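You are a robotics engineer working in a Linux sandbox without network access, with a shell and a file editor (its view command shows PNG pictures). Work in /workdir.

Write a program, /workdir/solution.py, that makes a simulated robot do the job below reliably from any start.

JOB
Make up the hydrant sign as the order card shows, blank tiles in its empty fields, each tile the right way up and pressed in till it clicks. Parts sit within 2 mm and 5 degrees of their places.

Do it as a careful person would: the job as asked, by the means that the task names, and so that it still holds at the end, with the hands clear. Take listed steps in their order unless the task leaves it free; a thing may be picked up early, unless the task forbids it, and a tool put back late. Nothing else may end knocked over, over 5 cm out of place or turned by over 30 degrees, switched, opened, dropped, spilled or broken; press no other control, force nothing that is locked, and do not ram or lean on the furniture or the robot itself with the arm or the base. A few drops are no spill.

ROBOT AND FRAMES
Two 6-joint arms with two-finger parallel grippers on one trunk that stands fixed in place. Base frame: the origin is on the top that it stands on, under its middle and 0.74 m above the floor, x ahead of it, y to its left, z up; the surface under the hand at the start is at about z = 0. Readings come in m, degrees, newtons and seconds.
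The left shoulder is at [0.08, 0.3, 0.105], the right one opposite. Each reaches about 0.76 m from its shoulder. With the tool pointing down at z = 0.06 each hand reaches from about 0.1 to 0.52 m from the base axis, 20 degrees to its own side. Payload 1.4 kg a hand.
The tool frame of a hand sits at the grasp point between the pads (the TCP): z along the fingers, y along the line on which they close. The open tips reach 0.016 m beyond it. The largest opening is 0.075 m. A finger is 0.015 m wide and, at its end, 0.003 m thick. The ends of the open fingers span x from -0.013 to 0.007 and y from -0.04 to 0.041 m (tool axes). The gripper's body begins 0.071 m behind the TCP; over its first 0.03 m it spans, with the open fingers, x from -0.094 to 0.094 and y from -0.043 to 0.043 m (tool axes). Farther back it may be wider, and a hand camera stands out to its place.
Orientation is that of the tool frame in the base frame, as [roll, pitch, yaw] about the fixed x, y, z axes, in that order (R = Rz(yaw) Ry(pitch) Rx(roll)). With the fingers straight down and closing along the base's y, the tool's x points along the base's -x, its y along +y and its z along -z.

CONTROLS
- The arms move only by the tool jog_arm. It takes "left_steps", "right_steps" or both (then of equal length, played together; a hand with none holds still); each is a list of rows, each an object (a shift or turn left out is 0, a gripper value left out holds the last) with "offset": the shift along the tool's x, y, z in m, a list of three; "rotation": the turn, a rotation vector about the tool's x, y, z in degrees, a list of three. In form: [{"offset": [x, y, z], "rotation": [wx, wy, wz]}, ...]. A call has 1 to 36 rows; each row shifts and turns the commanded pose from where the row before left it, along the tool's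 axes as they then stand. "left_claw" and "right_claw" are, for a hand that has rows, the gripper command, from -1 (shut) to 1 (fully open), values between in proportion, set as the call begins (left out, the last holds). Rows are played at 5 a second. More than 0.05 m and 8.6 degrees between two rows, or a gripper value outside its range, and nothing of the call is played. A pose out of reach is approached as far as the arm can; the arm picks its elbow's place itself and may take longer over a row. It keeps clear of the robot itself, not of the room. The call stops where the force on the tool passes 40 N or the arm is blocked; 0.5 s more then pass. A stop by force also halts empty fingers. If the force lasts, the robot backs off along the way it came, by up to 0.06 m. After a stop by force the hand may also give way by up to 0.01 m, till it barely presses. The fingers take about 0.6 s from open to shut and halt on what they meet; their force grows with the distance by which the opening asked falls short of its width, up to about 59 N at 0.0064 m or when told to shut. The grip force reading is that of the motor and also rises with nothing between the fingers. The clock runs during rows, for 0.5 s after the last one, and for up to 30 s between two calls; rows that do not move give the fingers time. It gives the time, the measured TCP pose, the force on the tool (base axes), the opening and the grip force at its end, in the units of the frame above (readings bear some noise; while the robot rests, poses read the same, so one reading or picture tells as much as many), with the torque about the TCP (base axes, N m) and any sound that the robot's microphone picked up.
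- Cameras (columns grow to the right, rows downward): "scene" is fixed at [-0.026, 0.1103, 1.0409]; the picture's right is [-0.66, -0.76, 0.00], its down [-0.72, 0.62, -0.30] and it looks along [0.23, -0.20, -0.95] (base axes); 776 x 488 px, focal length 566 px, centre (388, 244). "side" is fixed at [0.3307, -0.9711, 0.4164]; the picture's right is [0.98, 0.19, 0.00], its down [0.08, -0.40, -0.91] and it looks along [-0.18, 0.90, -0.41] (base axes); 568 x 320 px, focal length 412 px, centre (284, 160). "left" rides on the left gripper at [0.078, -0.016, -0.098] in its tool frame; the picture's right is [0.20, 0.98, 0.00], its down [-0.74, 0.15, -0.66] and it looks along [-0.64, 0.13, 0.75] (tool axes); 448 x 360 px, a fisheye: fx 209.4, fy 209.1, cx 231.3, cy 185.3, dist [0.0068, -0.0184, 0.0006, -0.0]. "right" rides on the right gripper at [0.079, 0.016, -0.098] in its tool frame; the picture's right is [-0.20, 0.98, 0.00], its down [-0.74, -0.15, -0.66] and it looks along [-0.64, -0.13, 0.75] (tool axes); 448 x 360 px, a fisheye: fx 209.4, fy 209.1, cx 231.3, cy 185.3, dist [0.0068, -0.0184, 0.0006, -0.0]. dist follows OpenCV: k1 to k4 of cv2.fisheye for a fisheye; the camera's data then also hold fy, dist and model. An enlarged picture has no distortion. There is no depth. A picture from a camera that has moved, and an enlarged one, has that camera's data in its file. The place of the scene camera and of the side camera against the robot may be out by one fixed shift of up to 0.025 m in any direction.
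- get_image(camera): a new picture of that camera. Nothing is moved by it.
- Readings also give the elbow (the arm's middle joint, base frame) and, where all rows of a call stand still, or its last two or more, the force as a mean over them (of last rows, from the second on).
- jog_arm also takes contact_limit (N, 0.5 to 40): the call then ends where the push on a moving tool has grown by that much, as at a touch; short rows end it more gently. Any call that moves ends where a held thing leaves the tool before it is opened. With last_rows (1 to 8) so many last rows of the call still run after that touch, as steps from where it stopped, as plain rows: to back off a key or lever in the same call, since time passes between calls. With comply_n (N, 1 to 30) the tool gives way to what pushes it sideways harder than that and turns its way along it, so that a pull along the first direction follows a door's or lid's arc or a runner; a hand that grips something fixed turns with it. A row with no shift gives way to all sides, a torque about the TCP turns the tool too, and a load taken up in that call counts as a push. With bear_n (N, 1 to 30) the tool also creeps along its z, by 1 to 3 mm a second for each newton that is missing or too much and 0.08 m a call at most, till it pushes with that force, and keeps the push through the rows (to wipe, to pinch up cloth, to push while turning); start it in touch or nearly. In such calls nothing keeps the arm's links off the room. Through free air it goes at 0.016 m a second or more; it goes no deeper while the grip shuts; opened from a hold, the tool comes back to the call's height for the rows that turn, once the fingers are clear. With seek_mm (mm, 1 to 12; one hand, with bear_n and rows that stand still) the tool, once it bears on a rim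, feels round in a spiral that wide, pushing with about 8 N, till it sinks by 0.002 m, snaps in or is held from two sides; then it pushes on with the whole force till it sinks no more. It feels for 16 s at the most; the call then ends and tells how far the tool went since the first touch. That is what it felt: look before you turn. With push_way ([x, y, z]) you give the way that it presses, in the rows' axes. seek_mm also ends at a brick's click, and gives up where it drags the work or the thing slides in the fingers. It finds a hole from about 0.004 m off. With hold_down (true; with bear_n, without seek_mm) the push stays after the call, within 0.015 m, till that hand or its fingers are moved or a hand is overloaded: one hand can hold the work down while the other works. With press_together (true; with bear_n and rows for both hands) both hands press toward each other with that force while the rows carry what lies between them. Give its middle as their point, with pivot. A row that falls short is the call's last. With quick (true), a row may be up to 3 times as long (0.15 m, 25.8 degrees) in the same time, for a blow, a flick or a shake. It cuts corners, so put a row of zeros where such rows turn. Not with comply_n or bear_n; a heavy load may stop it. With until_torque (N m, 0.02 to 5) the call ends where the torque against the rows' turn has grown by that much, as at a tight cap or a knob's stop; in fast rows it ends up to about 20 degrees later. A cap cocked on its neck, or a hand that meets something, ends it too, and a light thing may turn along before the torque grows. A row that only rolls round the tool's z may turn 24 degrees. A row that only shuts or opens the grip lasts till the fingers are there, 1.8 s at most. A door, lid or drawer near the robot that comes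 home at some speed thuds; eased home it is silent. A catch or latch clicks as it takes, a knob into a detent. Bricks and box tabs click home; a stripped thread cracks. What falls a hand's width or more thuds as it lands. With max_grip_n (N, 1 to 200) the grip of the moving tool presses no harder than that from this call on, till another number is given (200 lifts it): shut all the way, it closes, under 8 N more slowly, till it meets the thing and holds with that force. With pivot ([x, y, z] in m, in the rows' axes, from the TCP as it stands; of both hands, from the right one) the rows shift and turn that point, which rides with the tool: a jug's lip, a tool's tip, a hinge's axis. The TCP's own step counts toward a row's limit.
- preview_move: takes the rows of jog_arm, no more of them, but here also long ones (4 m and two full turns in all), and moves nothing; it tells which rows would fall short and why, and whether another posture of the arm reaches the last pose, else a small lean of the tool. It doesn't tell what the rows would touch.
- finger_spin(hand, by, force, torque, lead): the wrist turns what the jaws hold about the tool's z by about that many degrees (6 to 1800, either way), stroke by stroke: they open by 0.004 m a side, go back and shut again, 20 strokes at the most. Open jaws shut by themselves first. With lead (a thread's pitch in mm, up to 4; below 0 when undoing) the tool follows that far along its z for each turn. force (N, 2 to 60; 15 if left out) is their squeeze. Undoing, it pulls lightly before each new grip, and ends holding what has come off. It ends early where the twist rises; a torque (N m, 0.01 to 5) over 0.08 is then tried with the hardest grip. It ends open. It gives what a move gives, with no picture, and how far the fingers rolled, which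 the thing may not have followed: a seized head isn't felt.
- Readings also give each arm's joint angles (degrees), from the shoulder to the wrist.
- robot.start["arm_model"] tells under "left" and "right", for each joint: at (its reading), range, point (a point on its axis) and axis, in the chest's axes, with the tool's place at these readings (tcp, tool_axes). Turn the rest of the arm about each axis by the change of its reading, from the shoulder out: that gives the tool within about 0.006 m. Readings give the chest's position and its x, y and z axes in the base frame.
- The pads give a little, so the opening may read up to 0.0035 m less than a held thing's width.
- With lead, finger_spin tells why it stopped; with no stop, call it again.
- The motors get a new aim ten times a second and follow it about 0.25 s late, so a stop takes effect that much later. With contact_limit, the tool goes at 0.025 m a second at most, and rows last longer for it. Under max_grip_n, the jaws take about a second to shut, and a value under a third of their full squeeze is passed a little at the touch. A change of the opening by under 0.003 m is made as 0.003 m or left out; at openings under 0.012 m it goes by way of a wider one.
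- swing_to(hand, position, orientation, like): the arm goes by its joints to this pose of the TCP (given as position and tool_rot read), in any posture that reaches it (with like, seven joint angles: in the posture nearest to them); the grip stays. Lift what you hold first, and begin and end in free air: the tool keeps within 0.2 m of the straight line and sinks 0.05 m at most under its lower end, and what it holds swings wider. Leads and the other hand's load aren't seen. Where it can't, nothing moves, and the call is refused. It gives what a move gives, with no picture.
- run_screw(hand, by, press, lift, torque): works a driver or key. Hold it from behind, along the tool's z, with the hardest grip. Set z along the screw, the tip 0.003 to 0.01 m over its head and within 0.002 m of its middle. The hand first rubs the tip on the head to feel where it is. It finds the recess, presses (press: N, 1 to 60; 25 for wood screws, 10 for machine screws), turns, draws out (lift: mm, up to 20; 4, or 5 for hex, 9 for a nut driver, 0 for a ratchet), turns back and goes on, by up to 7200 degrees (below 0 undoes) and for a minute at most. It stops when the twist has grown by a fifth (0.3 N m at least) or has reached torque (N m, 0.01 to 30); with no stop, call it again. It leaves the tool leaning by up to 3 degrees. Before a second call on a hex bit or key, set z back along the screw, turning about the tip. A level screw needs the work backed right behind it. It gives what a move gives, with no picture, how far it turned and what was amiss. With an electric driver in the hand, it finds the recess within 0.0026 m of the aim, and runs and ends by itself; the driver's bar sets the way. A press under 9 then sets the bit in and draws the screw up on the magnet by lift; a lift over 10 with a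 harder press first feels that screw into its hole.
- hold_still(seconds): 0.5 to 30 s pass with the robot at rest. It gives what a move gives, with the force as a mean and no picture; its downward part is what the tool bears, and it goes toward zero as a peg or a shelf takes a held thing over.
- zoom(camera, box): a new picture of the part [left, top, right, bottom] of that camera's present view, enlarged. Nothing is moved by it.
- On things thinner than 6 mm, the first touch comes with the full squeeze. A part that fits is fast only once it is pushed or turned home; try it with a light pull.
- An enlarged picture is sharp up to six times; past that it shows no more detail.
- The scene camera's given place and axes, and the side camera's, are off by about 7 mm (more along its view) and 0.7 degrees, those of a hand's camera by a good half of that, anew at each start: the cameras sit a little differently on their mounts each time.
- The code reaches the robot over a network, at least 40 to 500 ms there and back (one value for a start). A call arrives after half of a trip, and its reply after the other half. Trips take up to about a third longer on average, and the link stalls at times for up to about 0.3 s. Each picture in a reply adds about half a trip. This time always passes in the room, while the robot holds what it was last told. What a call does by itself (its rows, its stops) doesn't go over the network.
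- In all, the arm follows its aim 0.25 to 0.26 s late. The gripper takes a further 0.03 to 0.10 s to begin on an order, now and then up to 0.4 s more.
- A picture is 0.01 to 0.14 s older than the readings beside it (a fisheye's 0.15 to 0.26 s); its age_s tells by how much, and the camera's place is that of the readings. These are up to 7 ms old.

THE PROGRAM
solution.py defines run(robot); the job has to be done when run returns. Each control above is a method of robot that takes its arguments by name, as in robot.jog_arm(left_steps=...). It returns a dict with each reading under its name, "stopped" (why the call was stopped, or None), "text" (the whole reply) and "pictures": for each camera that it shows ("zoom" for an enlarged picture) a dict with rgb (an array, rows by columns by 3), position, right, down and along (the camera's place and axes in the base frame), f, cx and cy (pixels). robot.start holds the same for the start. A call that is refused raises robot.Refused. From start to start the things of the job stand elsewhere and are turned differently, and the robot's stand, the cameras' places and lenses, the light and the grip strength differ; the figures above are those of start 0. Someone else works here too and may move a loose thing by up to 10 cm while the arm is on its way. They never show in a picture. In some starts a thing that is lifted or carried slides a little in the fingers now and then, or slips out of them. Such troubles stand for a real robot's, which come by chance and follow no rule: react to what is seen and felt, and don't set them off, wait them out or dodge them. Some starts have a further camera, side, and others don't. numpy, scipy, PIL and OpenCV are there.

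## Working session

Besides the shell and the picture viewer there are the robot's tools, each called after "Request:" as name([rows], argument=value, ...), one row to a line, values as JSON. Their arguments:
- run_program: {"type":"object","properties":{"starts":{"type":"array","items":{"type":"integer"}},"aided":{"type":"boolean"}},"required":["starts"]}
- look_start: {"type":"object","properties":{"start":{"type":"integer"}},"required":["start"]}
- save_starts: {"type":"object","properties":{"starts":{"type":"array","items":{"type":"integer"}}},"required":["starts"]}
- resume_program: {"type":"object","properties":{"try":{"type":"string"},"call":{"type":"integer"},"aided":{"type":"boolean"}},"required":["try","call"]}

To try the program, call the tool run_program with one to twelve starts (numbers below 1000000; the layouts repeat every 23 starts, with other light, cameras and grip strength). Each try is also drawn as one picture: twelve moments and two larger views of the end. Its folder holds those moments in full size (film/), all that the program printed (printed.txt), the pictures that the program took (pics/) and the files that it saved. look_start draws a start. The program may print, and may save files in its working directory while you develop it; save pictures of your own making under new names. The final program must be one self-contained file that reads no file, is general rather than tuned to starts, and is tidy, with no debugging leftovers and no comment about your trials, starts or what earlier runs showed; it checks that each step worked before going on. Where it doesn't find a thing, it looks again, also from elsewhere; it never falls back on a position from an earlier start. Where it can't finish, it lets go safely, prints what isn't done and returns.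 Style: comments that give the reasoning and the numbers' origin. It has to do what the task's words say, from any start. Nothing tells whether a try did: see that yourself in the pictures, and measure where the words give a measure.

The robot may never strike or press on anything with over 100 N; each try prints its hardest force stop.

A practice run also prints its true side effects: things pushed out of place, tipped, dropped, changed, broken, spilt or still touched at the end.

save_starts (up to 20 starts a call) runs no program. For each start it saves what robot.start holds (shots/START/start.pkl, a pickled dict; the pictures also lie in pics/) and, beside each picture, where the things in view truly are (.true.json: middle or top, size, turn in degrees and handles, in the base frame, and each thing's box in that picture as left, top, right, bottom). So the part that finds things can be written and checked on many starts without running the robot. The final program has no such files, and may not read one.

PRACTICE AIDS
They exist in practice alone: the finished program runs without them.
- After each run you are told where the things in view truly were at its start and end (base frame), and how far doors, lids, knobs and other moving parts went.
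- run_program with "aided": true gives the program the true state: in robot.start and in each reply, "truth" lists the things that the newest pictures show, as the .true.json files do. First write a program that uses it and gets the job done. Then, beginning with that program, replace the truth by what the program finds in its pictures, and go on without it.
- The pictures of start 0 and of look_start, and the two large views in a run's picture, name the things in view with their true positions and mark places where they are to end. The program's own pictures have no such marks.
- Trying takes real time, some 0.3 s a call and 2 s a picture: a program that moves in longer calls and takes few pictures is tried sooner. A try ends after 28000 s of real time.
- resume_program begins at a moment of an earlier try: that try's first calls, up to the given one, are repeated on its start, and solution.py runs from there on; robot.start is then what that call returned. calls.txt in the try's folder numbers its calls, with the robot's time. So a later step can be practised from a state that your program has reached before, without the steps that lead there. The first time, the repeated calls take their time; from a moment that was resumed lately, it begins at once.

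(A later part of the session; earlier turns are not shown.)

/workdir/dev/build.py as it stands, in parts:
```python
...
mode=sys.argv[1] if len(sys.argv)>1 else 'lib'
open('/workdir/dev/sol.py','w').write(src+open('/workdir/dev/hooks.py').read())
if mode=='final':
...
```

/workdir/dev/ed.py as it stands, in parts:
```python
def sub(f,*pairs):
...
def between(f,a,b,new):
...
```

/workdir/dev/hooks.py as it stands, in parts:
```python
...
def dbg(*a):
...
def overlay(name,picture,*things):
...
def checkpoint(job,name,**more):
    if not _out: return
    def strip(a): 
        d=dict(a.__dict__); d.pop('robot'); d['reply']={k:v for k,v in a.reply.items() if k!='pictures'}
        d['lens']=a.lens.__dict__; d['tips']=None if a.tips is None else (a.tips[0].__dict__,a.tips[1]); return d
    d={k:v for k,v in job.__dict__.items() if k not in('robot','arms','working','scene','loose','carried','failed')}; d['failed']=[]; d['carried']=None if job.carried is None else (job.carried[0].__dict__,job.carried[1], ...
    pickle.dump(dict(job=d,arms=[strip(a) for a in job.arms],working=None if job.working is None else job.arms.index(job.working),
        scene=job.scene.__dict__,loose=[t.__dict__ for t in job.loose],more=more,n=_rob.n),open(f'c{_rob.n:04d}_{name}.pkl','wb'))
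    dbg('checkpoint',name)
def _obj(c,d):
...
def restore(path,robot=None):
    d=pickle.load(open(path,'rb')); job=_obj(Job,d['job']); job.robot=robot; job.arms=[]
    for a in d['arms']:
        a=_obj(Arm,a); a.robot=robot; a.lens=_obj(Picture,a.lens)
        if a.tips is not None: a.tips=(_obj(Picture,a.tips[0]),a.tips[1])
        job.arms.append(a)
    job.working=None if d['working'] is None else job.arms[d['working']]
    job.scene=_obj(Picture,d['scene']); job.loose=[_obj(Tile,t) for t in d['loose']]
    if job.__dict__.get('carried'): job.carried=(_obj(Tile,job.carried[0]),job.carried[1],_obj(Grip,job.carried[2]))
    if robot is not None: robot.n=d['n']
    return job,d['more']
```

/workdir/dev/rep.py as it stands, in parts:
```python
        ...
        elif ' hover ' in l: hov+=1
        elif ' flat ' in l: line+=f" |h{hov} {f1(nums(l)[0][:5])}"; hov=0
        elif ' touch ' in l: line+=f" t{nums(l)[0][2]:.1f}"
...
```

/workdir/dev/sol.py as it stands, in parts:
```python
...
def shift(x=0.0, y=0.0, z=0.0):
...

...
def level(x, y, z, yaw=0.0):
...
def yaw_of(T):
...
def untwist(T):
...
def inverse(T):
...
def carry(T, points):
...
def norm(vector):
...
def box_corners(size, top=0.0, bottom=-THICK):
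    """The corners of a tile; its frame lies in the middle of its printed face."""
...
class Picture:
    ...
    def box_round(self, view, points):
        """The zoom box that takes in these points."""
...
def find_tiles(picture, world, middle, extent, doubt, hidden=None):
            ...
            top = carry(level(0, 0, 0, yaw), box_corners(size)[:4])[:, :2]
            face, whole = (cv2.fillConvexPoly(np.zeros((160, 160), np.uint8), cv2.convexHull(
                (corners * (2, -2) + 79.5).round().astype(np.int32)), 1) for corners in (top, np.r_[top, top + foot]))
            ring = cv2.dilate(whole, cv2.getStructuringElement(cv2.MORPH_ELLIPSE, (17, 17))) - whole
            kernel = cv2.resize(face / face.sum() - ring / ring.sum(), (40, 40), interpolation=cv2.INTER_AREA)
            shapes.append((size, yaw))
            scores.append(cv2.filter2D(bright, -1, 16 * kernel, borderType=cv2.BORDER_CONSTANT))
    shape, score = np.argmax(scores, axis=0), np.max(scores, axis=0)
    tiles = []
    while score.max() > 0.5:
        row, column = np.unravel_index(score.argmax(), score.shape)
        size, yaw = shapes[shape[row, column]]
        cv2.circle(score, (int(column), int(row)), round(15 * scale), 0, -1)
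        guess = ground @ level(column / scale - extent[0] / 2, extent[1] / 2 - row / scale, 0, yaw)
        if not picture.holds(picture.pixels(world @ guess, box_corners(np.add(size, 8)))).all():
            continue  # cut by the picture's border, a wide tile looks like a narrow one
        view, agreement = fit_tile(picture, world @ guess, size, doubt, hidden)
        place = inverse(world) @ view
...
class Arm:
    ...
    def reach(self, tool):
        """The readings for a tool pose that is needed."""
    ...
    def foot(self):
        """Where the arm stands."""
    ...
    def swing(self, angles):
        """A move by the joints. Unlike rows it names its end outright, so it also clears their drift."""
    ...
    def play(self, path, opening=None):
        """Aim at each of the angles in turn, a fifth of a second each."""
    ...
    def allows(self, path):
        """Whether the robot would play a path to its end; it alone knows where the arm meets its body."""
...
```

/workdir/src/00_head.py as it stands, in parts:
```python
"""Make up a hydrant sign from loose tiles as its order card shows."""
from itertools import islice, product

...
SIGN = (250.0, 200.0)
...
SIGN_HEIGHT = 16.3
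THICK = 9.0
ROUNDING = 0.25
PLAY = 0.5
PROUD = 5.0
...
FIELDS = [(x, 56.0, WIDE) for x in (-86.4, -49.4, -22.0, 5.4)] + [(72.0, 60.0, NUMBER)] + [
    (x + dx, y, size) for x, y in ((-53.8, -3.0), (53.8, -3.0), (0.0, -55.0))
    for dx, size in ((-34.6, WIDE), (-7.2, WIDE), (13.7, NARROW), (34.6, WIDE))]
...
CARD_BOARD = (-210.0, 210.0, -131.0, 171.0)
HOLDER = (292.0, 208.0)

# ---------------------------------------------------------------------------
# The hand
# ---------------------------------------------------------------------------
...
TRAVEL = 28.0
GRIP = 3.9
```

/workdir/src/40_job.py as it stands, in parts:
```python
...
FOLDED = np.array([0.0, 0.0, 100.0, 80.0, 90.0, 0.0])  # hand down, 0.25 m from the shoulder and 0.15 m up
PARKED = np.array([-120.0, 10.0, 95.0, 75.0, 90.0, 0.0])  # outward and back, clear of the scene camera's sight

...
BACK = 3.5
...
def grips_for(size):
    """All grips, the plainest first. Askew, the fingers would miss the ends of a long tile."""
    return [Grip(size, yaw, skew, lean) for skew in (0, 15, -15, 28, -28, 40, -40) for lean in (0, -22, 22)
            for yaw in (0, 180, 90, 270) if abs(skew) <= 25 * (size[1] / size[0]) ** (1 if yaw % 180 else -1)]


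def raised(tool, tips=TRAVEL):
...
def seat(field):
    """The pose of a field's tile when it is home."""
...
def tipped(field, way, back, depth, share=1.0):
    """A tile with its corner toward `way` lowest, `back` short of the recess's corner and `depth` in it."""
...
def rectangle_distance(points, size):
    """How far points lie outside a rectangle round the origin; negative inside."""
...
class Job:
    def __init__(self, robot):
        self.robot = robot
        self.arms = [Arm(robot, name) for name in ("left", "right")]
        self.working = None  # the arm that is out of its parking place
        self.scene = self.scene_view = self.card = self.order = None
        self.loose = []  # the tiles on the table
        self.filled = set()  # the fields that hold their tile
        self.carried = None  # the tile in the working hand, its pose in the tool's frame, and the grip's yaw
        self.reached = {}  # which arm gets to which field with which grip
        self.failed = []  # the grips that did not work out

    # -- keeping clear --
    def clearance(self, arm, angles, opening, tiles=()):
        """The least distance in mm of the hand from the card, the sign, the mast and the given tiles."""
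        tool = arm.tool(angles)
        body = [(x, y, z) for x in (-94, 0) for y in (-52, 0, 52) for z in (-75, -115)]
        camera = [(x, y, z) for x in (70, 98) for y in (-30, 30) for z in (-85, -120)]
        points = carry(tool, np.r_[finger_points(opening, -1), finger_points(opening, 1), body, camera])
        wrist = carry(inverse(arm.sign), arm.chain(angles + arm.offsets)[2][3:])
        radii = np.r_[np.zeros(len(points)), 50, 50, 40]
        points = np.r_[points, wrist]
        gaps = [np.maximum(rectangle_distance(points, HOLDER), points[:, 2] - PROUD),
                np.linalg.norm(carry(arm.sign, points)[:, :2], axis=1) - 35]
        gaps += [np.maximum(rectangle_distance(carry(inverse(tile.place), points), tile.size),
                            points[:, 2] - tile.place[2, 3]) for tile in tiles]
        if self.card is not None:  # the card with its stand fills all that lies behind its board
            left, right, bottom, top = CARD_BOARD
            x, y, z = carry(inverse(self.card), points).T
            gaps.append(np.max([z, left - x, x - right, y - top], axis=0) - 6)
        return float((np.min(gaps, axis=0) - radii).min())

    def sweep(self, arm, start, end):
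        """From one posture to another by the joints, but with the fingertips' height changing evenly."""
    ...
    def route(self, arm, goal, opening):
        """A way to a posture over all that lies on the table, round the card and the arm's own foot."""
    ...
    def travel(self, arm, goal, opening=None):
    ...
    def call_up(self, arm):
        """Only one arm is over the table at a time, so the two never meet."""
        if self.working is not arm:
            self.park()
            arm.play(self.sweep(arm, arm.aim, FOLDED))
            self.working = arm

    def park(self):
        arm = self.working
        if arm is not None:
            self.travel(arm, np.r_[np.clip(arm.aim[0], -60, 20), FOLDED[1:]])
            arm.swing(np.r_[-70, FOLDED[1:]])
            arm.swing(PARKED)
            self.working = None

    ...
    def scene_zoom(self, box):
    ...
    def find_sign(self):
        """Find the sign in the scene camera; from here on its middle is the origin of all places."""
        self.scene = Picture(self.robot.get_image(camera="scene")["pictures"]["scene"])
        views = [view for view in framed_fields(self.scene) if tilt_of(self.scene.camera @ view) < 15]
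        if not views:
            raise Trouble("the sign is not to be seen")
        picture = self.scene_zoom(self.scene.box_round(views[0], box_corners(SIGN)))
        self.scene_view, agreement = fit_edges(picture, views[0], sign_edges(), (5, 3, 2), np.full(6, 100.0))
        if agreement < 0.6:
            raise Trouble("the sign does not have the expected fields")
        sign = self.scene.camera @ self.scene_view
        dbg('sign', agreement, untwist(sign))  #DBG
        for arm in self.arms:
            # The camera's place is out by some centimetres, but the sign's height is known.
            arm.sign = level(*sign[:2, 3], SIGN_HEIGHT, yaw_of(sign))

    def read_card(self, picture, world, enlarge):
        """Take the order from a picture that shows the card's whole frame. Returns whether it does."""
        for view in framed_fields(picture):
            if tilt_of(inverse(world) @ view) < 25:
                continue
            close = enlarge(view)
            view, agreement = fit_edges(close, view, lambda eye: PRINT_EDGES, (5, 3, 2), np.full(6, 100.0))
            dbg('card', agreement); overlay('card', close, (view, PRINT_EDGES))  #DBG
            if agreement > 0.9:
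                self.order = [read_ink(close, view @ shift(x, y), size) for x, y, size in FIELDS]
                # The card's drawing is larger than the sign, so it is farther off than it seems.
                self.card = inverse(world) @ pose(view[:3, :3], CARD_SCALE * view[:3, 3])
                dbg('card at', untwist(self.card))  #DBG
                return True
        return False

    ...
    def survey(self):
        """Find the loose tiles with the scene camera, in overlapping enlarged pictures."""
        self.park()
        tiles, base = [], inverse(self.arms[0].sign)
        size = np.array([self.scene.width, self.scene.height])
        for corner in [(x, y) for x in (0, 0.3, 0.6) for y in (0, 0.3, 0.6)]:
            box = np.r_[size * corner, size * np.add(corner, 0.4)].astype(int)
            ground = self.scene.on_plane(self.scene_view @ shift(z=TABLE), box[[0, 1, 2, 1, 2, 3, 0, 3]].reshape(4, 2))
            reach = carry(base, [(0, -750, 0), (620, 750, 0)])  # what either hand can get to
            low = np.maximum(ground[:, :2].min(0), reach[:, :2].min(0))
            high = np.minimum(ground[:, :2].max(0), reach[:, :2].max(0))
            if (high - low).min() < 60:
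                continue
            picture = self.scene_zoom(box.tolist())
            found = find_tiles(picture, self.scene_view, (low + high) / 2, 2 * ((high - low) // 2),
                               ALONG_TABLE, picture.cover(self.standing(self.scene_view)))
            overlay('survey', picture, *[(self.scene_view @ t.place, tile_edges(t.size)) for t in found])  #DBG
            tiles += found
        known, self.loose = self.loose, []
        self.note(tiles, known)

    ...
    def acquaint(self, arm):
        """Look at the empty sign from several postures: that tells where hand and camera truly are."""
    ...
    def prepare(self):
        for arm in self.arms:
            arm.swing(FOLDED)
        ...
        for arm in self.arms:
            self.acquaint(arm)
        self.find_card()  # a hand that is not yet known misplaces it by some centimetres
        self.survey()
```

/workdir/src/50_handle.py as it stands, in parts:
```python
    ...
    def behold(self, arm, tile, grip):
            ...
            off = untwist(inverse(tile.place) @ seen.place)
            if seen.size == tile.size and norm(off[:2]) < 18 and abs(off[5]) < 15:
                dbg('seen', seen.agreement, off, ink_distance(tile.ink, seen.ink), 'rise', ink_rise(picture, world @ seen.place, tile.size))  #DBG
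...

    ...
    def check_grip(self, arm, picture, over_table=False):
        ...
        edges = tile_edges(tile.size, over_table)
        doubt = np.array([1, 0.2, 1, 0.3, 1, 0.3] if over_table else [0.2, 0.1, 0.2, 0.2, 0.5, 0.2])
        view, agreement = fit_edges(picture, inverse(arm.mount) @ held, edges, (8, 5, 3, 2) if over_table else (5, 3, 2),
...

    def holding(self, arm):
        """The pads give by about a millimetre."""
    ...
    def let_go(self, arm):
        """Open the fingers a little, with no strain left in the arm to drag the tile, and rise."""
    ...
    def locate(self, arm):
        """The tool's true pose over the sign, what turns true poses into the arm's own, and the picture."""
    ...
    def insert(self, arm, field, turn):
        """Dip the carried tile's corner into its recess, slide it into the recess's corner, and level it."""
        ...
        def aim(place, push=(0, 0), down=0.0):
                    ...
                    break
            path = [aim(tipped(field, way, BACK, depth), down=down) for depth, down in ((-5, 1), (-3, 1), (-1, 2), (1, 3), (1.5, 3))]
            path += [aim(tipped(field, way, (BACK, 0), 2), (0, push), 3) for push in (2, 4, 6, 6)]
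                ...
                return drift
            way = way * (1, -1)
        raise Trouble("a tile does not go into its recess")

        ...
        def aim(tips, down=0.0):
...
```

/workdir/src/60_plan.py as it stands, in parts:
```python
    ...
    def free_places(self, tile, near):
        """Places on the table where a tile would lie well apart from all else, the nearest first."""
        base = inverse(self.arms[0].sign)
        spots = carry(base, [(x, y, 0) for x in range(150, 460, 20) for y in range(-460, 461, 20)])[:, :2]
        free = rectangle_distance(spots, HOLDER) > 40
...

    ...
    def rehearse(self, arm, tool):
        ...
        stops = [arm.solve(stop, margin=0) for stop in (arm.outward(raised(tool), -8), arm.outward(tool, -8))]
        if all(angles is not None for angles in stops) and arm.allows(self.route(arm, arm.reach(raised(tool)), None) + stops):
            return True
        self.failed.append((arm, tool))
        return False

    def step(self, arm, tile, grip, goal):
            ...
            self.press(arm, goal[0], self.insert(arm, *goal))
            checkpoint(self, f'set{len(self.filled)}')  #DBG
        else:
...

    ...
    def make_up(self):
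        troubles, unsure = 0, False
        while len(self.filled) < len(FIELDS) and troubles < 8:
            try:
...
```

View /workdir/view/a.png

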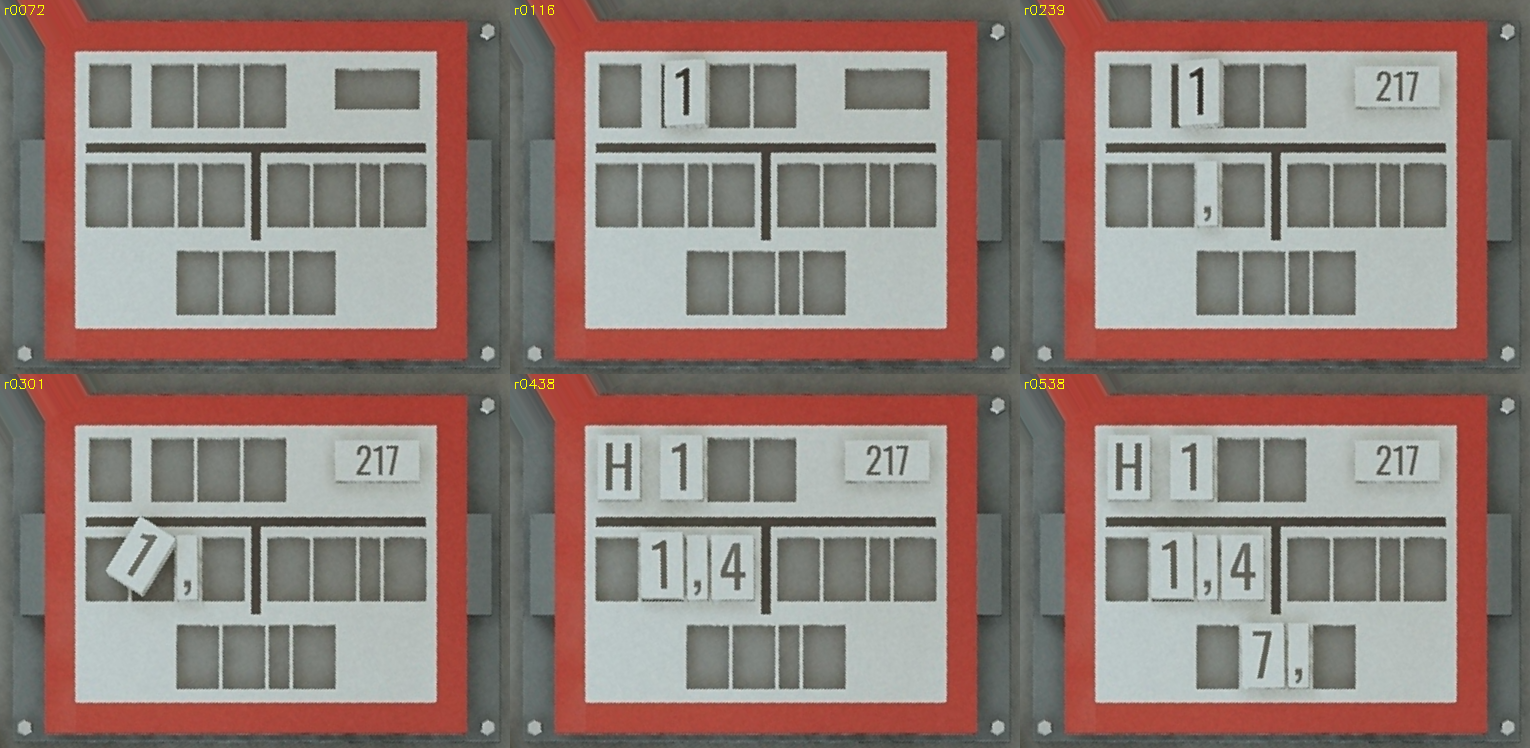

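```bash
cd /workdir && cp -r src src_019 && python3 - <<'E'
import sys; sys.path.insert(0,'dev')
from ed import *
sub('src/00_head.py',('ROUNDING = 0.25','ROUNDING = 0.6'),('GRIP = 3.9','GRIP = 4.1'),
 ('HOLDER = (292.0, 208.0)\n','''HOLDER = (292.0, 208.0)
STAND = [(HOLDER, -10.3), ((282.0, 62.0), 0.0), (SIGN, 0.0)]
RECESS = 2.9
'''))
sub('src/40_job.py',
 ('''PARKED = np.array''','''ASIDE = np.r_[-70.0, FOLDED[1:]]  # the same, swung outward: clear of the scene camera's sight of the sign
PARKED = np.array'''),
 ('''for skew in (0, 15, -15, 28, -28, 40, -40) for lean in (0, -22, 22)
''','''for skew in (0, 15, -15, 28, -28, 38, -38, 47, -47) for lean in (0, 15, -22, 25)
'''),
 ('''        self.scene = self.scene_view = self.card = self.order = None
''','''        self.scene = self.scene_view = self.base = self.card = self.order = None
        self.before = None  # the scene camera's picture of the holder when all was last in order there
'''),
 ('''        gaps = [np.maximum(rectangle_distance(points, HOLDER), points[:, 2] - PROUD),
                np.linalg.norm(carry(arm.sign, points)[:, :2], axis=1) - 35]
''','''        gaps = [np.maximum(rectangle_distance(points[:, :2] - middle, size), points[:, 2] - top)
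                for middle, size, top in self.blocks()]
        posts = [(self.base[:2, 3], 35)] + [(other.foot()[:2], 70) for other in self.arms if other is not arm]
        gaps += [np.linalg.norm(points[:, :2] - middle, axis=1) - radius for middle, radius in posts]
'''),
 ('''    # -- keeping clear --
''','''    # -- keeping clear --
    def blocks(self):
        """The holder, the sign and the tiles in it: each one's middle, size and top."""
        return [((0, 0), *block) for block in STAND] + [(FIELDS[field][:2], FIELDS[field][2], PROUD) for field in self.filled]

'''),
 ('''            self.travel(arm, np.r_[np.clip(arm.aim[0], -60, 20), FOLDED[1:]])
            arm.swing(np.r_[-70, FOLDED[1:]])
            arm.swing(PARKED)
''','''            self.travel(arm, ASIDE)
            arm.swing(PARKED)
'''),
 ('''            arm.play(self.sweep(arm, arm.aim, FOLDED))
''','''            arm.swing(ASIDE)
'''),
 ('''            arm.sign = level(*sign[:2, 3], SIGN_HEIGHT, yaw_of(sign))
''','''            arm.sign = level(*sign[:2, 3], SIGN_HEIGHT, yaw_of(sign))
        self.find_base()

    def find_base(self):
        """The robot's base frame, from where the two arms find their feet."""
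        found, given = np.array([arm.foot() for arm in self.arms]), np.array([arm.points[0] for arm in self.arms])
        yaws = [np.degrees(np.arctan2(*(feet[0] - feet[1])[1::-1])) for feet in (found, given)]
        self.base = level(*found.mean(0), yaws[0] - yaws[1]) @ shift(*-given.mean(0))

    def glance(self):
        """A picture of the holder with nothing in the way."""
        if self.working is not None:
            self.travel(self.working, ASIDE)
        picture = self.scene_zoom(self.scene.box_round(self.scene_view, box_corners(np.add(HOLDER, 90))))
        overlay('glance', picture)  #DBG
        return picture
'''),
 ('''        tiles, base = [], inverse(self.arms[0].sign)
''','''        tiles = []
'''),
 ('carry(base, [(0, -750','carry(self.base, [(0, -750'),
 ('''            arm.swing(np.r_[-70, FOLDED[1:]])
            arm.swing(PARKED)
        self.find_sign()''','''            arm.swing(ASIDE)
            arm.swing(PARKED)
        self.find_sign()'''),
 ('''            self.acquaint(arm)
''','''            self.acquaint(arm)
        self.find_base()
'''),
 ('''centimetres
        self.survey()
''','''centimetres
        self.survey()
        self.before = self.glance()
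'''))
sub('src/50_handle.py',
 ('''abs(off[5]) < 15:''','''abs(off[5]) < 50:'''),
 ('''[1, 0.2, 1, 0.3, 1, 0.3] if over_table''','''[0.5, 0.2, 0.5, 0.3, 1, 0.3] if over_table'''))
between('src/50_handle.py','''            path = [aim(tipped(field, way, BACK, depth), down=down) for depth, down in ((-5, 1)''','''            way = way * (1, -1)''','''            path = [aim(tipped(field, way, BACK, depth), down=down) for depth, down in ((-5, 1), (-3, 2), (-1, 3), (1, 4))]
            for down in (5, 7, 9):
                arm.play(path + [aim(tipped(field, way, BACK, 2), down=down)] * 2)
                path = []
                lowest = carry(self.locate(arm)[0] @ held, box_corners(FIELDS[field][2]))[:, 2].min()
                dbg('dip', down, lowest)  #DBG
                if lowest < -RECESS / 2:
                    break
            path = [aim(tipped(field, way, (BACK, 0), 2), (0, push), down) for push in (2, 4, 6, 6)]
            path += [aim(tipped(field, way, 0, 2), push, down) for push in ((2, 5), (4, 3), (6, 1), (6, 1), (4, 4), (1, 6), (1, 6))]
            path += [aim(tipped(field, way, 0, 2 + share, 1 - share), (2, 2), down + 2 * share) for share in (0.25, 0.5, 0.75, 1, 1)]
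            # A tile that is in its recess stays there when it is pushed back.
            path += [aim(tipped(field, way, 0, 3, 0), -push, down) for push in (1, 3, 4, 4)]
            arm.play(path)
            off = untwist(inverse(seat(field)) @ self.locate(arm)[0] @ held)
            dbg('flat', field, off)  #DBG
            if np.abs(off[:2]).max() < 2.2 and off[2] < 2.8 and self.holding(arm):
                self.let_go(arm)
                return drift
''')
sub('src/60_plan.py',
 ('''        base = inverse(self.arms[0].sign)
        spots = carry(base,''','''        spots = carry(self.base,'''),
 ('''        if all(angles is not None for angles in stops) and arm.allows(self.route(arm, arm.reach(raised(tool)), None) + stops):
            return True
''','''        with suppress(Trouble):
            if all(angles is not None for angles in stops) and arm.allows(self.route(arm, arm.reach(raised(tool)), None) + stops):
                return True
'''),
 ('''            checkpoint(self, f'set''','''            self.before = self.glance()
            checkpoint(self, f'set'''),
 ('''        self.carried = None
        self.survey()
''','''        self.carried = None
        self.survey()
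        self.glance()
'''),
 ('troubles < 8','troubles < 6'))
sub('src/00_head.py',('from itertools','from contextlib import suppress\nfrom itertools'))
sub('dev/hooks.py',("'scene','loose','carried','failed')}; d['failed']=[];","'scene','loose','carried','failed','before')}; d['failed']=[]; d['before']=None if job.before is None else job.before.__dict__;"),
 ("    if job.__dict__.get('carried')","    if job.__dict__.get('before'): job.before=_obj(Picture,job.before)\n    if job.__dict__.get('carried')"))
sub('dev/rep.py',("        elif ' flat ' in l: line+=f\" |h{hov} {f1","        elif ' dip ' in l: line+=' d'+l.split()[-1][:4]\n        elif ' flat ' in l: line+=f\" |h{hov} {f1"))
E
cat dev/ed.py; grep -n "FOLDED" src/*.py; python3 dev/build.py dev/xall.py
```

```text
def sub(f,*pairs):
    s=open(f).read()
    for a,b in pairs:
        assert s.count(a)==1,(f,a,s.count(a))
        s=s.replace(a,b)
    open(f,'w').write(s)
def between(f,a,b,new):
    s=open(f).read(); i=s.index(a); j=s.index(b,i) if b else len(s)
    open(f,'w').write(s[:i]+new+s[j:])
src/40_job.py:6:FOLDED = np.array([0.0, 0.0, 100.0, 80.0, 90.0, 0.0])  # hand down, 0.25 m from the shoulder and 0.15 m up
src/40_job.py:7:ASIDE = np.r_[-70.0, FOLDED[1:]]  # the same, swung outward: clear of the scene camera's sight of the sign
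src/40_job.py:238:                self.travel(arm, FOLDED)
src/40_job.py:244:                arm.swing(FOLDED)
src/40_job.py:288:                angles = np.r_[swivel, bend, FOLDED[4:]]
src/40_job.py:367:            arm.swing(FOLDED)
```

Request:
run_program(starts=[0,1,13,19])

```text
start 0: the program did not end by itself; ended at 29685 s after 22395 calls; force stops 4, the hardest at 40 N; side effects: sign tile7 is still touched; picture: runs/020_start0/film.png
truly, at the start (base frame, m): letter tile middle [0.227, -0.402, 0.005], turned -122.0 degrees; digit tile middle [0.286, 0.223, 0.005], turned -123.0 degrees; digit tile middle [0.422, -0.304, 0.005], turned 138.0 degrees; digit tile middle [0.239, 0.068, 0.005], turned -87.0 degrees; number tile middle [0.434, -0.367, 0.005], turned -141.0 degrees; digit tile middle [0.343, -0.495, 0.005], turned 63.0 degrees; digit tile middle [0.305, 0.08, 0.005], turned -82.0 degrees; comma tile middle [0.35, 0.312, 0.005], turned -173.0 degrees; digit tile middle [0.343, -0.407, 0.005], turned -96.0 degrees; blank tile middle [0.275, -0.35, 0.005], turned -74.0 degrees; blank tile middle [0.391, 0.128, 0.005], turned -103.0 degrees; narrow blank tile middle [0.117, -0.221, 0.005], turned 65.0 degrees; blank tile middle [0.15, 0.069, 0.005], turned -55.0 degrees; blank tile middle [0.37, 0.21, 0.005], turned -76.0 degrees; digit tile middle [0.25, 0.163, 0.005], turned -57.0 degrees; comma tile middle [0.108, -0.514, 0.005], turned -169.0 degrees
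truly, at the end (base frame, m): letter tile middle [0.374, -0.034, 0.017], turned -90.0 degrees; digit tile middle [0.286, 0.223, 0.005], turned -123.0 degrees; digit tile middle [0.374, -0.098, 0.017], turned -89.0 degrees; digit tile middle [0.374, -0.125, 0.017], turned -90.0 degrees; number tile middle [0.378, -0.192, 0.017], turned -90.0 degrees; digit tile middle [0.374, -0.071, 0.017], turned -90.0 degrees; digit tile middle [0.303, 0.081, 0.005], turned -45.0 degrees; comma tile middle [0.184, 0.155, 0.005], turned 1.0 degrees; digit tile middle [0.315, -0.101, 0.017], turned -90.0 degrees; blank tile middle [0.275, -0.35, 0.005], turned -74.0 degrees; blank tile middle [0.391, 0.128, 0.005], turned -103.0 degrees; narrow blank tile middle [0.117, -0.221, 0.005], turned 65.0 degrees; blank tile middle [0.15, 0.069, 0.005], turned -55.0 degrees; blank tile middle [0.37, 0.21, 0.005], turned -76.0 degrees; digit tile middle [0.25, 0.163, 0.005], turned -57.0 degrees; comma tile middle [0.315, -0.08, 0.017], turned -90.0 degrees

start 1: the program ran to its end; ended at 1449 s after 842 calls; force stops 0; side effects: none; picture: runs/020_start1/film.png
truly, at the start (base frame, m): letter tile middle [0.149, -0.446, 0.005], turned -62.0 degrees; digit tile middle [0.273, 0.129, 0.005], turned -54.0 degrees; digit tile middle [0.404, -0.417, 0.005], turned 162.0 degrees; digit tile middle [0.141, -0.085, 0.005], turned -121.0 degrees; number tile middle [0.43, -0.521, 0.005], turned 99.0 degrees; digit tile middle [0.309, -0.534, 0.005], turned 38.0 degrees; digit tile middle [0.326, -0.024, 0.005], turned -97.0 degrees; comma tile middle [0.13, -0.007, 0.005], turned -88.0 degrees; digit tile middle [0.246, -0.425, 0.005], turned -108.0 degrees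; blank tile middle [0.314, -0.415, 0.005], turned -66.0 degrees; blank tile middle [0.481, 0.026, 0.005], turned -109.0 degrees; narrow blank tile middle [0.151, -0.289, 0.005], turned 157.0 degrees; blank tile middle [0.213, -0.051, 0.005], turned -68.0 degrees; blank tile middle [0.424, 0.118, 0.005], turned -95.0 degrees; digit tile middle [0.252, 0.018, 0.005], turned -115.0 degrees; comma tile middle [0.145, -0.563, 0.005], turned 37.0 degrees
truly, at the end (base frame, m): letter tile middle [0.374, -0.133, 0.017], turned -90.0 degrees; digit tile middle [0.315, -0.132, 0.017], turned -90.0 degrees; digit tile middle [0.374, -0.198, 0.017], turned -90.0 degrees; digit tile middle [0.374, -0.225, 0.017], turned -89.0 degrees; number tile middle [0.378, -0.292, 0.017], turned -90.0 degrees; digit tile middle [0.374, -0.171, 0.017], turned -90.0 degrees; digit tile middle [0.315, -0.159, 0.017], turned -90.0 degrees; comma tile middle [0.263, -0.234, 0.017], turned -90.0 degrees; digit tile middle [0.315, -0.201, 0.017], turned -90.0 degrees; blank tile middle [0.315, -0.267, 0.017], turned -89.0 degrees; blank tile middle [0.315, -0.309, 0.017], turned 90.0 degrees; narrow blank tile middle [0.315, -0.288, 0.017], turned 90.0 degrees; blank tile middle [0.263, -0.185, 0.017], turned -90.0 degrees; blank tile middle [0.315, -0.239, 0.017], turned 90.0 degrees; digit tile middle [0.263, -0.213, 0.017], turned -90.0 degrees; comma tile middle [0.315, -0.18, 0.017], turned -90.0 degrees
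filled 17

start 13: the program ran to its end; ended at 1130 s after 674 calls; force stops 0; side effects: sign tile2 is still touched; picture: runs/020_start13/film.png
truly, at the start (base frame, m): letter tile middle [0.231, -0.372, 0.005], turned -98.0 degrees; digit tile middle [0.231, 0.182, 0.005], turned -88.0 degrees; digit tile middle [0.39, -0.321, 0.005], turned -85.0 degrees; digit tile middle [0.256, 0.069, 0.005], turned -91.0 degrees; number tile middle [0.415, -0.402, 0.005], turned -147.0 degrees; digit tile middle [0.319, -0.506, 0.005], turned -179.0 degrees; digit tile middle [0.321, 0.056, 0.005], turned 147.0 degrees; comma tile middle [0.257, 0.249, 0.005], turned -7.0 degrees; digit tile middle [0.323, -0.366, 0.005], turned -89.0 degrees; blank tile middle [0.311, -0.31, 0.005], turned -72.0 degrees; blank tile middle [0.291, 0.178, 0.005], turned -85.0 degrees; narrow blank tile middle [0.122, -0.245, 0.005], turned 69.0 degrees; blank tile middle [0.256, 0.122, 0.005], turned -82.0 degrees; blank tile middle [0.389, 0.212, 0.005], turned -99.0 degrees; digit tile middle [0.411, 0.154, 0.005], turned -95.0 degrees; comma tile middle [0.131, -0.486, 0.005], turned -50.0 degrees
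truly, at the end (base frame, m): letter tile middle [0.231, -0.372, 0.005], turned -98.0 degrees; digit tile middle [-0.064, 0.531, 0.099], turned 118.0 degrees; digit tile middle [0.374, -0.098, 0.017], turned -90.0 degrees; digit tile middle [0.374, -0.125, 0.017], turned -90.0 degrees; number tile middle [0.378, -0.192, 0.017], turned -90.0 degrees; digit tile middle [0.374, -0.071, 0.017], turned -90.0 degrees; digit tile middle [0.315, -0.059, 0.017], turned -90.0 degrees; comma tile middle [0.315, -0.08, 0.017], turned -90.0 degrees; digit tile middle [0.315, -0.101, 0.017], turned -90.0 degrees; blank tile middle [0.315, -0.167, 0.017], turned -90.0 degrees; blank tile middle [0.291, 0.178, 0.005], turned -85.0 degrees; narrow blank tile middle [0.315, -0.188, 0.017], turned -90.0 degrees; blank tile middle [0.315, -0.139, 0.017], turned 90.0 degrees; blank tile middle [0.389, 0.212, 0.005], turned -99.0 degrees; digit tile middle [0.411, 0.154, 0.005], turned -95.0 degrees; comma tile middle [0.131, -0.486, 0.005], turned -50.0 degrees
filled 10

start 19: the program ran to its end; ended at 1026 s after 716 calls; force stops 0; side effects: none; picture: runs/020_start19/film.png
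truly, at the start (base frame, m): letter tile middle [0.182, -0.457, 0.005], turned 64.0 degrees; digit tile middle [0.274, 0.101, 0.005], turned -95.0 degrees; digit tile middle [0.372, -0.437, 0.005], turned -28.0 degrees; digit tile middle [0.164, -0.02, 0.005], turned -86.0 degrees; number tile middle [0.402, -0.547, 0.005], turned -102.0 degrees; digit tile middle [0.196, -0.592, 0.005], turned -14.0 degrees; digit tile middle [0.244, -0.031, 0.005], turned -72.0 degrees; comma tile middle [0.096, 0.027, 0.005], turned 158.0 degrees; digit tile middle [0.306, -0.478, 0.005], turned -118.0 degrees; blank tile middle [0.24, -0.41, 0.005], turned -89.0 degrees; blank tile middle [0.393, 0.029, 0.005], turned -65.0 degrees; narrow blank tile middle [0.148, -0.283, 0.005], turned 0.0 degrees; blank tile middle [0.315, -0.032, 0.005], turned -73.0 degrees; blank tile middle [0.419, 0.123, 0.005], turned -98.0 degrees; digit tile middle [0.231, 0.048, 0.005], turned -87.0 degrees; comma tile middle [0.079, -0.476, 0.005], turned 18.0 degrees
truly, at the end (base frame, m): letter tile middle [0.374, -0.134, 0.017], turned -90.0 degrees; digit tile middle [0.374, -0.17, 0.017], turned -90.0 degrees; digit tile middle [0.374, -0.198, 0.017], turned -90.0 degrees; digit tile middle [0.374, -0.225, 0.017], turned -90.0 degrees; number tile middle [0.378, -0.292, 0.017], turned -90.0 degrees; digit tile middle [0.315, -0.132, 0.017], turned -90.0 degrees; digit tile middle [0.315, -0.159, 0.017], turned -90.0 degrees; comma tile middle [0.263, -0.234, 0.017], turned -90.0 degrees; digit tile middle [0.315, -0.201, 0.017], turned -90.0 degrees; blank tile middle [0.24, -0.41, 0.005], turned -89.0 degrees; blank tile middle [0.263, -0.185, 0.017], turned -90.0 degrees; narrow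 blank tile middle [0.148, -0.283, 0.005], turned 0.0 degrees; blank tile middle [0.315, -0.032, 0.005], turned -73.0 degrees; blank tile middle [0.419, 0.123, 0.005], turned -98.0 degrees; digit tile middle [0.263, -0.213, 0.017], turned -90.0 degrees; comma tile middle [0.315, -0.18, 0.017], turned -89.0 degrees
filled 13
```

```bash
cd /workdir; du -sh runs/020*; df -h . | tail -1; python3 dev/rep.py runs/020_start0 | cut -c1-200 | head -40
```

```text
1.2G	runs/020_start0
375M	runs/020_start1
291M	runs/020_start13
313M	runs/020_start19
/dev/vda        252G  5.0G   77G   7% /
== runs/020_start0
[67 83s] loose 17 [[(9, 0), (9, 180), (10, 0), (10, 180), (1
67 r25 g0 (0, 0)
73 r25 g180 (0, 180) n1 z-10.9 d-2.4 |h1 -0.2 -0.4 0.6 -0.2 0.8 t1.0
103 r25 g180 (2, 180) n1 z-11.4 d-2.5 |h1 -0.3 -0.5 0.6 -0.1 0.5 t0.9
133 r50 g180 (4, 180) n3 z-12.2 d-2.9 |h1 -0.7 -0.4 0.4 -0.2 0.4 t0.9
166 r25 g0 (3, 0) n1 z-11.3 d-1.8 |h1 0.4 -0.5 1.1 0.1 -0.3 t1.0
195 r25 g0 (1, 0) n1 z-10.6 d-1.8 |h1 0.0 -0.5 1.1 -0.1 0.2 t0.9
225 r12 g180 (11, 0) refused
226 r12 g180 (7, 180) n3 z-10.6 d-1.8 |h1 0.2 -0.7 1.4 0.2 0.6 t1.2
259 r25 g180 (8, 180) n1 z-11.7 d-2.2 |h1 0.2 -0.4 0.9 0.1 -0.5 t1.2
289 r25 g0 (-199,-13)->(-201,-14) [0.0 22.0 0.0] !317 the fingers do not settle beside a tile
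329 l25 g180 (-199,-13)->(-201,-14) [0.0 0.0 180.0] n1 z-11.5
347 l12 g270 (-431,32)->(-273,-139) [-0.0 -0.0 -90.0]
364 r25 g0 (6, 0) !395 the fingers do not settle beside a tile
407 l25 g180 (-196,-12)->(-201,-14) [0.0 0.0 180.0] n1 z-11.4
425 l25 g180 (-200,-15)->(-201,-14) [0.0 0.0 180.0] n1 z-10.5
442 l25 g180 (-200,-14)->(-201,-14) [0.0 0.0 180.0] n1 z-10.5
459 l25 g180 (-201,-13)->(-201,-14) [0.0 0.0 180.0] n3 z-10.8
480 l25 g180 (-201,-14)->(-201,-14) [0.0 0.0 180.0] n1 z-11.0
497 l25 g180 (-201,-13)->(-201,-14) [0.0 0.0 180.0] n1 z-10.6
514 l25 g180 (-201,-13)->(-201,-14) [0.0 0.0 180.0] n3 z-9.7
535 l25 g180 (-200,-14)->(-201,-14) [0.0 0.0 180.0] n1 z-11.2
552 l25 g180 (-201,-13)->(-201,-14) [0.0 0.0 180.0] n1 z-11.1
569 l25 g180 (-200,-13)->(-201,-14) [0.0 0.0 180.0] n3 z-10.3
590 l25 g180 (-200,-14)->(-201,-14) [0.0 0.0 180.0] n1 z-10.8
607 l25 g180 (-201,-14)->(-201,-14) [0.0 0.0 180.0] n1 z-11.4
624 l25 g180 (-201,-14)->(-201,-14) [0.0 0.0 180.0] n5 z-9.9
649 l25 g180 (-201,-13)->(-201,-14) [0.0 0.0 180.0] n1 z-10.4
666 l25 g180 (-201,-14)->(-201,-14) [0.0 0.0 180.0] n3 z-10.5
687 l25 g180 (-201,-13)->(-201,-14) [0.0 0.0 180.0] n5 z-10.0
712 l25 g180 (-201,-14)->(-201,-14) [0.0 0.0 180.0] n1 z-10.1
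729 l25 g180 (-201,-14)->(-201,-14) [0.0 0.0 180.0] n1 z-10.5
746 l25 g180 (-201,-14)->(-201,-14) [0.0 0.0 180.0] n1 z-10.6
763 l25 g180 (-201,-13)->(-201,-14) [0.0 0.0 180.0] n3 z-10.1
784 l25 g180 (-200,-14)->(-201,-14) [0.0 0.0 180.0] n1 z-9.9
801 l25 g180 (-201,-14)->(-201,-14) [0.0 0.0 180.0] n3 z-10.6
822 l25 g180 (-200,-14)->(-201,-14) [0.0 0.0 180.0] n1 z-9.8
839 l25 g180 (-201,-14)->(-201,-14) [0.0 0.0 180.0] n1 z-11.7
856 l25 g180 (-200,-14)->(-201,-14) [0.0 0.0 180.0] n1 z-10.4Traceback (most recent call last):
  File "/workdir/dev/rep.py", line 9, in <module>
    if line: print(line)
             ~~~~~^^^^^^
BrokenPipeError: [Errno 32] Broken pipe
```

```bash
cd /workdir && python3 dev/rep.py runs/020_start1 runs/020_start13 runs/020_start19 | grep -v refused$ | cut -c1-220
```

```text
== runs/020_start1
[76 104s] loose 18 [[(14, 180)], [(2, 180)], [(11, 0), (11, 
78 r25 g0 (1, 0) n1 z-9.9 d-2.4 |h1 -0.5 -0.3 1.5 -0.3 0.1 t1.4
108 r50 g180 (4, 180) n3 z-11.6 d-2.1 |h1 -0.0 -0.4 1.1 -0.6 0.3 t1.4
143 r12 g0 (7, 0) n1 z-10.9 d-2.3 |h1 -0.4 -0.5 0.8 -0.1 0.2 t1.5
173 r25 g0 (8, 180) n1 z-10.5 d-1.6 |h1 -0.3 -0.3 1.6 -0.1 -0.7 t1.5
202 r25 g180 (0, 0) n1 z-11.9 d-2.8 |h1 -0.1 -0.3 0.4 -0.2 -0.2 t1.4
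233 r25 g180 (6, 180) n3 z-11.9 d-1.9 |h1 -0.2 -0.3 0.9 -0.7 0.6 t1.5
266 r12 g0 (15, 0) n1 z-11.4 d-1.3 d-1.4 d-1.4 |h1 0.0 -0.4 1.0 -0.7 0.2 t1.5
299 r25 g180 (14, 180) n3 z-10.8 d-2.4 |h1 -0.5 -0.0 0.8 -0.5 0.6 t1.5
332 r25 g0 (16, 0) n3 z-11.8 d-2.1 |h1 0.2 -0.2 1.1 -0.4 -0.4 t1.6
367 r25 g0 (13, 0) n1 z-11.5 d-2.0 |h1 -0.2 -0.1 1.0 -0.6 0.6 t1.5
396 r25 g180 (196,86)->(198,88) [-34.4 0.0 176.7]
412 r25 g0 (2, 180) n1 z-10.3 d-2.5 |h1 0.5 -0.3 1.0 0.1 -0.9 t1.4
441 r25 g180 (3, 0)
446 r25 g180 (3, 180) n1 z-11.5 d-2.6 |h2 -0.1 -0.3 0.7 -0.3 -0.7 t1.4
481 r12 g180 (69,-166)->(198,-72) [23.5 -0.0 178.5]
497 r12 g0 (11, 0) n1 z-10.5 d-2.0 |h1 -0.5 -0.4 1.1 -0.6 0.1 t1.5
527 r25 g180 (10, 0) !532 a tile is not where it was seen
544 l25 g90 (-348,-45)->(-342,-54) [0.0 0.0 90.0]
562 r25 g180 (10, 0) n1 z-12.4 d-2.4 |h1 -0.2 -0.2 0.9 0.2 -0.1 t1.4
595 r25 g0 (5, 0) n1 z-11.1 d-2.4 |h1 -0.3 -0.2 0.9 -0.7 0.4 t1.4
625 r25 g180 (-245,163)->(-222,86) [-34.4 0.0 176.7] !627 no clear way for the right arm
639 l25 g180 (-337,106)->(-262,46) [0.0 0.0 180.0] n1 z-11.1
657 r25 g0 (9, 0) n5 z-11.9 d-2.0 |h1 0.0 -0.3 1.0 -0.8 0.6 t1.5
701 r25 g90 (-245,163)->(-222,86) [-22.6 13.6 116.3] !703 no clear way for the right arm
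715 l25 g180 (-245,163)->(-202,66) [23.5 -0.0 178.5] !738 a tile has slipped from the fingersTraceback (most recent call last):
  File "/workdir/dev/rep.py", line 13, in <module>
    elif ' held ' in l and near: line+=f" n{near} z{nums(l)[0][2]:.1f}"; near=0; hov=0
                                                    ~~~~~~~^^^
IndexError: list index out of range
```

```bash
cd /workdir && rm -rf runs/020_start0/pics && (cd runs/020_start0 && ls | grep -E '^[or][0-9]+_' | awk '{n=substr($0,2)+0; if(n>430) print}' | xargs rm -f; head -3000 out.txt > o && mv o out.txt); sed -i "s/elif ' held ' in l and near:/elif ' held ' in l and near and nums(l):/; s/re.findall(r'\\\\\[(\[-\\\\d. e+\]+)\\\\\]',l)/re.findall(r'\\\\[([-\\\\d. e+]+)\\\\]',l)/" dev/rep.py; python3 dev/rep.py runs/020_start1 | tail -n 8 | cut -c1-220;  python3 dev/rep.py runs/020_start13 runs/020_start19 | grep -v refused$ | cut -c1-220
```

```text
657 r25 g0 (9, 0) n5 z-11.9 d-2.0 |h1 0.0 -0.3 1.0 -0.8 0.6 t1.5
701 r25 g90 (-245,163)->(-222,86) [-22.6 13.6 116.3] !703 no clear way for the right arm
715 l25 g180 (-245,163)->(-202,66) [23.5 -0.0 178.5] !738 a tile has slipped from the fingers
750 l25 g90 (-245,163)->(-222,86) [-22.6 13.6 116.3] DROP !763 the left arm was stopped on its way
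775 l25 g180 (-289,84)->(-262,46) [0.0 0.0 180.0] n7 z-10.9
805 r25 g0 (12, 0) n1 z-12.3 d-2.0 |h1 0.2 -0.2 1.2 -0.7 -0.7 t1.5
[842 1449s] FILLED 17
[842 1449s] real 1162.06 cpu 56.22
== runs/020_start13
[76 101s] loose 18 [[(14, 180)], [(9, 0), (9, 180), (10, 0),
76 l12 g180 (-368,-61)->(-236,-131) [0.0 0.0 180.0] n3 z-10.4
98 r25 g0 (3, 0) n1 z-10.6 d-2.1 |h1 -0.3 -0.4 1.0 -0.4 1.0 t1.5
131 r25 g0 (2, 0) n1 z-10.4 d-2.3 |h1 -0.4 -0.4 1.1 -0.2 0.5 t1.5
161 r25 g180 (1, 180) n5 z-10.6 d-1.4 d-1.4 d-1.4 |h1 -4.0 -5.5 4.7 -1.1 1.5 d-1.9 |h1 0.2 0.0 1.6 0.1 0.7 t1.5
209 r50 g180 (4, 180) n1 z-11.3 d-3.0 |h1 -0.7 -0.3 0.3 -0.4 0.5 t1.5
240 r12 g0 (7, 0) n1 z-10.6 d-1.5 |h1 0.1 -0.6 1.3 -0.3 1.1 t1.5
268 r25 g0 (8, 0) n1 z-10.8 d-2.2 |h1 0.1 -0.4 0.9 0.3 -0.2 t1.6
306 r12 g90 (125,-195)->(4,-157) [13.7 -10.5 104.3] !312 a tile is not where it was seen
325 l25 g90 (-175,3)->(-192,8) [0.0 0.0 90.0]
348 r25 g180 (6, 180) n1 z-10.9 d-2.7 |h1 -0.7 -0.4 0.5 -0.2 1.3 t1.6
378 r12 g90 (36,-191)->(4,-157) [0.0 0.0 90.0]
398 r12 g0 (11, 0) n5 z-11.6 d-1.5 |h1 0.1 -0.5 1.4 -0.2 0.8 t1.6
437 r25 g0 (10, 0) n1 z-11.2 d-2.0 |h1 -0.2 -0.3 1.1 -0.4 0.6 t1.6
467 r25 g0 (-242,-62)->(-234,-71) [0.0 22.0 0.0]
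495 r25 g180 (9, 180) n1 z-11.1 d-1.9 |h1 -0.0 -0.3 1.3 -0.3 0.8 t1.6
524 r25 g0 (-298,-27)->(-234,-51) [0.0 22.0 0.0] !553 the fingers do not settle beside a tile
567 l25 g180 (5, 0) n1 z-10.0 !578 a move leaves the reach of the left arm
598 l25 g180 (5, 0) n1 z-11.1 !609 a move leaves the reach of the left arm
629 l25 g180 (5, 0) n1 z-10.4 !640 a move leaves the reach of the left arm
660 l25 g180 (5, 0) n1 z-11.2 !671 a move leaves the reach of the left arm
[674 1130s] FILLED 10
[674 1130s] real 889.21 cpu 51.04
== runs/020_start19
[77 90s] loose 22 [[(9, 0), (9, 180), (10, 0), (10, 180), (1
77 r25 g180 (2, 0) n1 z-10.6 d-2.4 |h1 -0.6 -0.3 1.5 -0.5 0.2 t1.8
108 r12 g0 (7, 0) n1 z-11.5 d-2.0 |h2 -0.1 -0.6 1.1 0.1 0.6 t1.7
141 r25 g0 (8, 180) n1 z-10.3 d-2.3 |h1 0.1 -0.1 1.3 -0.1 -0.7 t1.7
170 r50 g0 (4, 180) n3 z-12.2 d-2.0 |h1 -0.6 -0.3 1.1 -0.3 0.2 t1.7
204 r25 g0 (6, 0) n1 z-10.8 d-2.1 |h1 -0.2 -0.3 1.0 -0.3 0.5 t1.7
233 r25 g0 (0, 0) n1 z-11.0 d-2.5 |h1 -0.6 -0.4 0.5 -0.3 0.3 t1.6
264 r25 g0 (3, 0) n3 z-11.6 d-2.1 |h1 0.2 -0.4 1.0 -0.3 -0.4 t1.8
298 r12 g0 (11, 0) !303 a tile is not where it was seen
319 l12 g270 (-247,-222)->(-237,-172) [-22.9 -17.5 -103.1]
335 l25 g90 (-321,-44)->(-314,-31) [0.0 0.0 90.0]
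355 r12 g180 (11, 0) !365 a tile is not where it was seen
378 r25 g0 (1, 180) n9 z-11.5 d-2.7 |h1 -0.0 -0.2 0.9 -0.6 0.5 t1.7
426 r12 g0 (15, 180) n5 z-11.2 d-2.3 |h1 -0.1 0.0 1.0 -0.3 0.3 t1.7
463 r25 g0 (14, 0) DROP !473 a tile has slipped from the fingers
486 l25 g180 (-265,-88)->(-255,-92) [0.0 0.0 180.0] n1 z-11.8
504 l25 g270 (-178,101)->(-253,8) [-9.8 -12.8 -74.5]
524 r25 g0 (14, 0) n1 z-10.7 d-2.3 |h1 -0.5 -0.3 1.1 -0.4 0.7 t1.8
557 r25 g180 (13, 0) n1 z-11.9 d-2.6 |h1 -0.1 -0.2 0.7 -0.5 0.1 t1.6
586 r25 g0 (16, 180) n3 z-11.8 d-2.2 |h1 0.2 -0.2 1.0 -0.3 -0.6 t1.7
621 r25 g90 (371,-121)->(244,-124) [0.0 0.0 90.0]
637 r25 g0 (5, 0) n1 z-10.6 d-2.3 |h1 -0.3 -0.3 0.7 -0.3 0.7 t1.6
667 r12 g180 (297,-330)->(244,-124) [23.5 -0.0 178.5] !673 a tile is not where it was seen
686 r12 g90 (297,-330)->(244,-124) [11.8 -11.8 89.4] !693 a tile is not where it was seen
706 r12 g180 (299,-330)->(244,-124) [-34.4 0.0 176.7] !713 a tile is not where it was seen
[716 1026s] FILLED 13
[716 1026s] real 877.17 cpu 51.13
```

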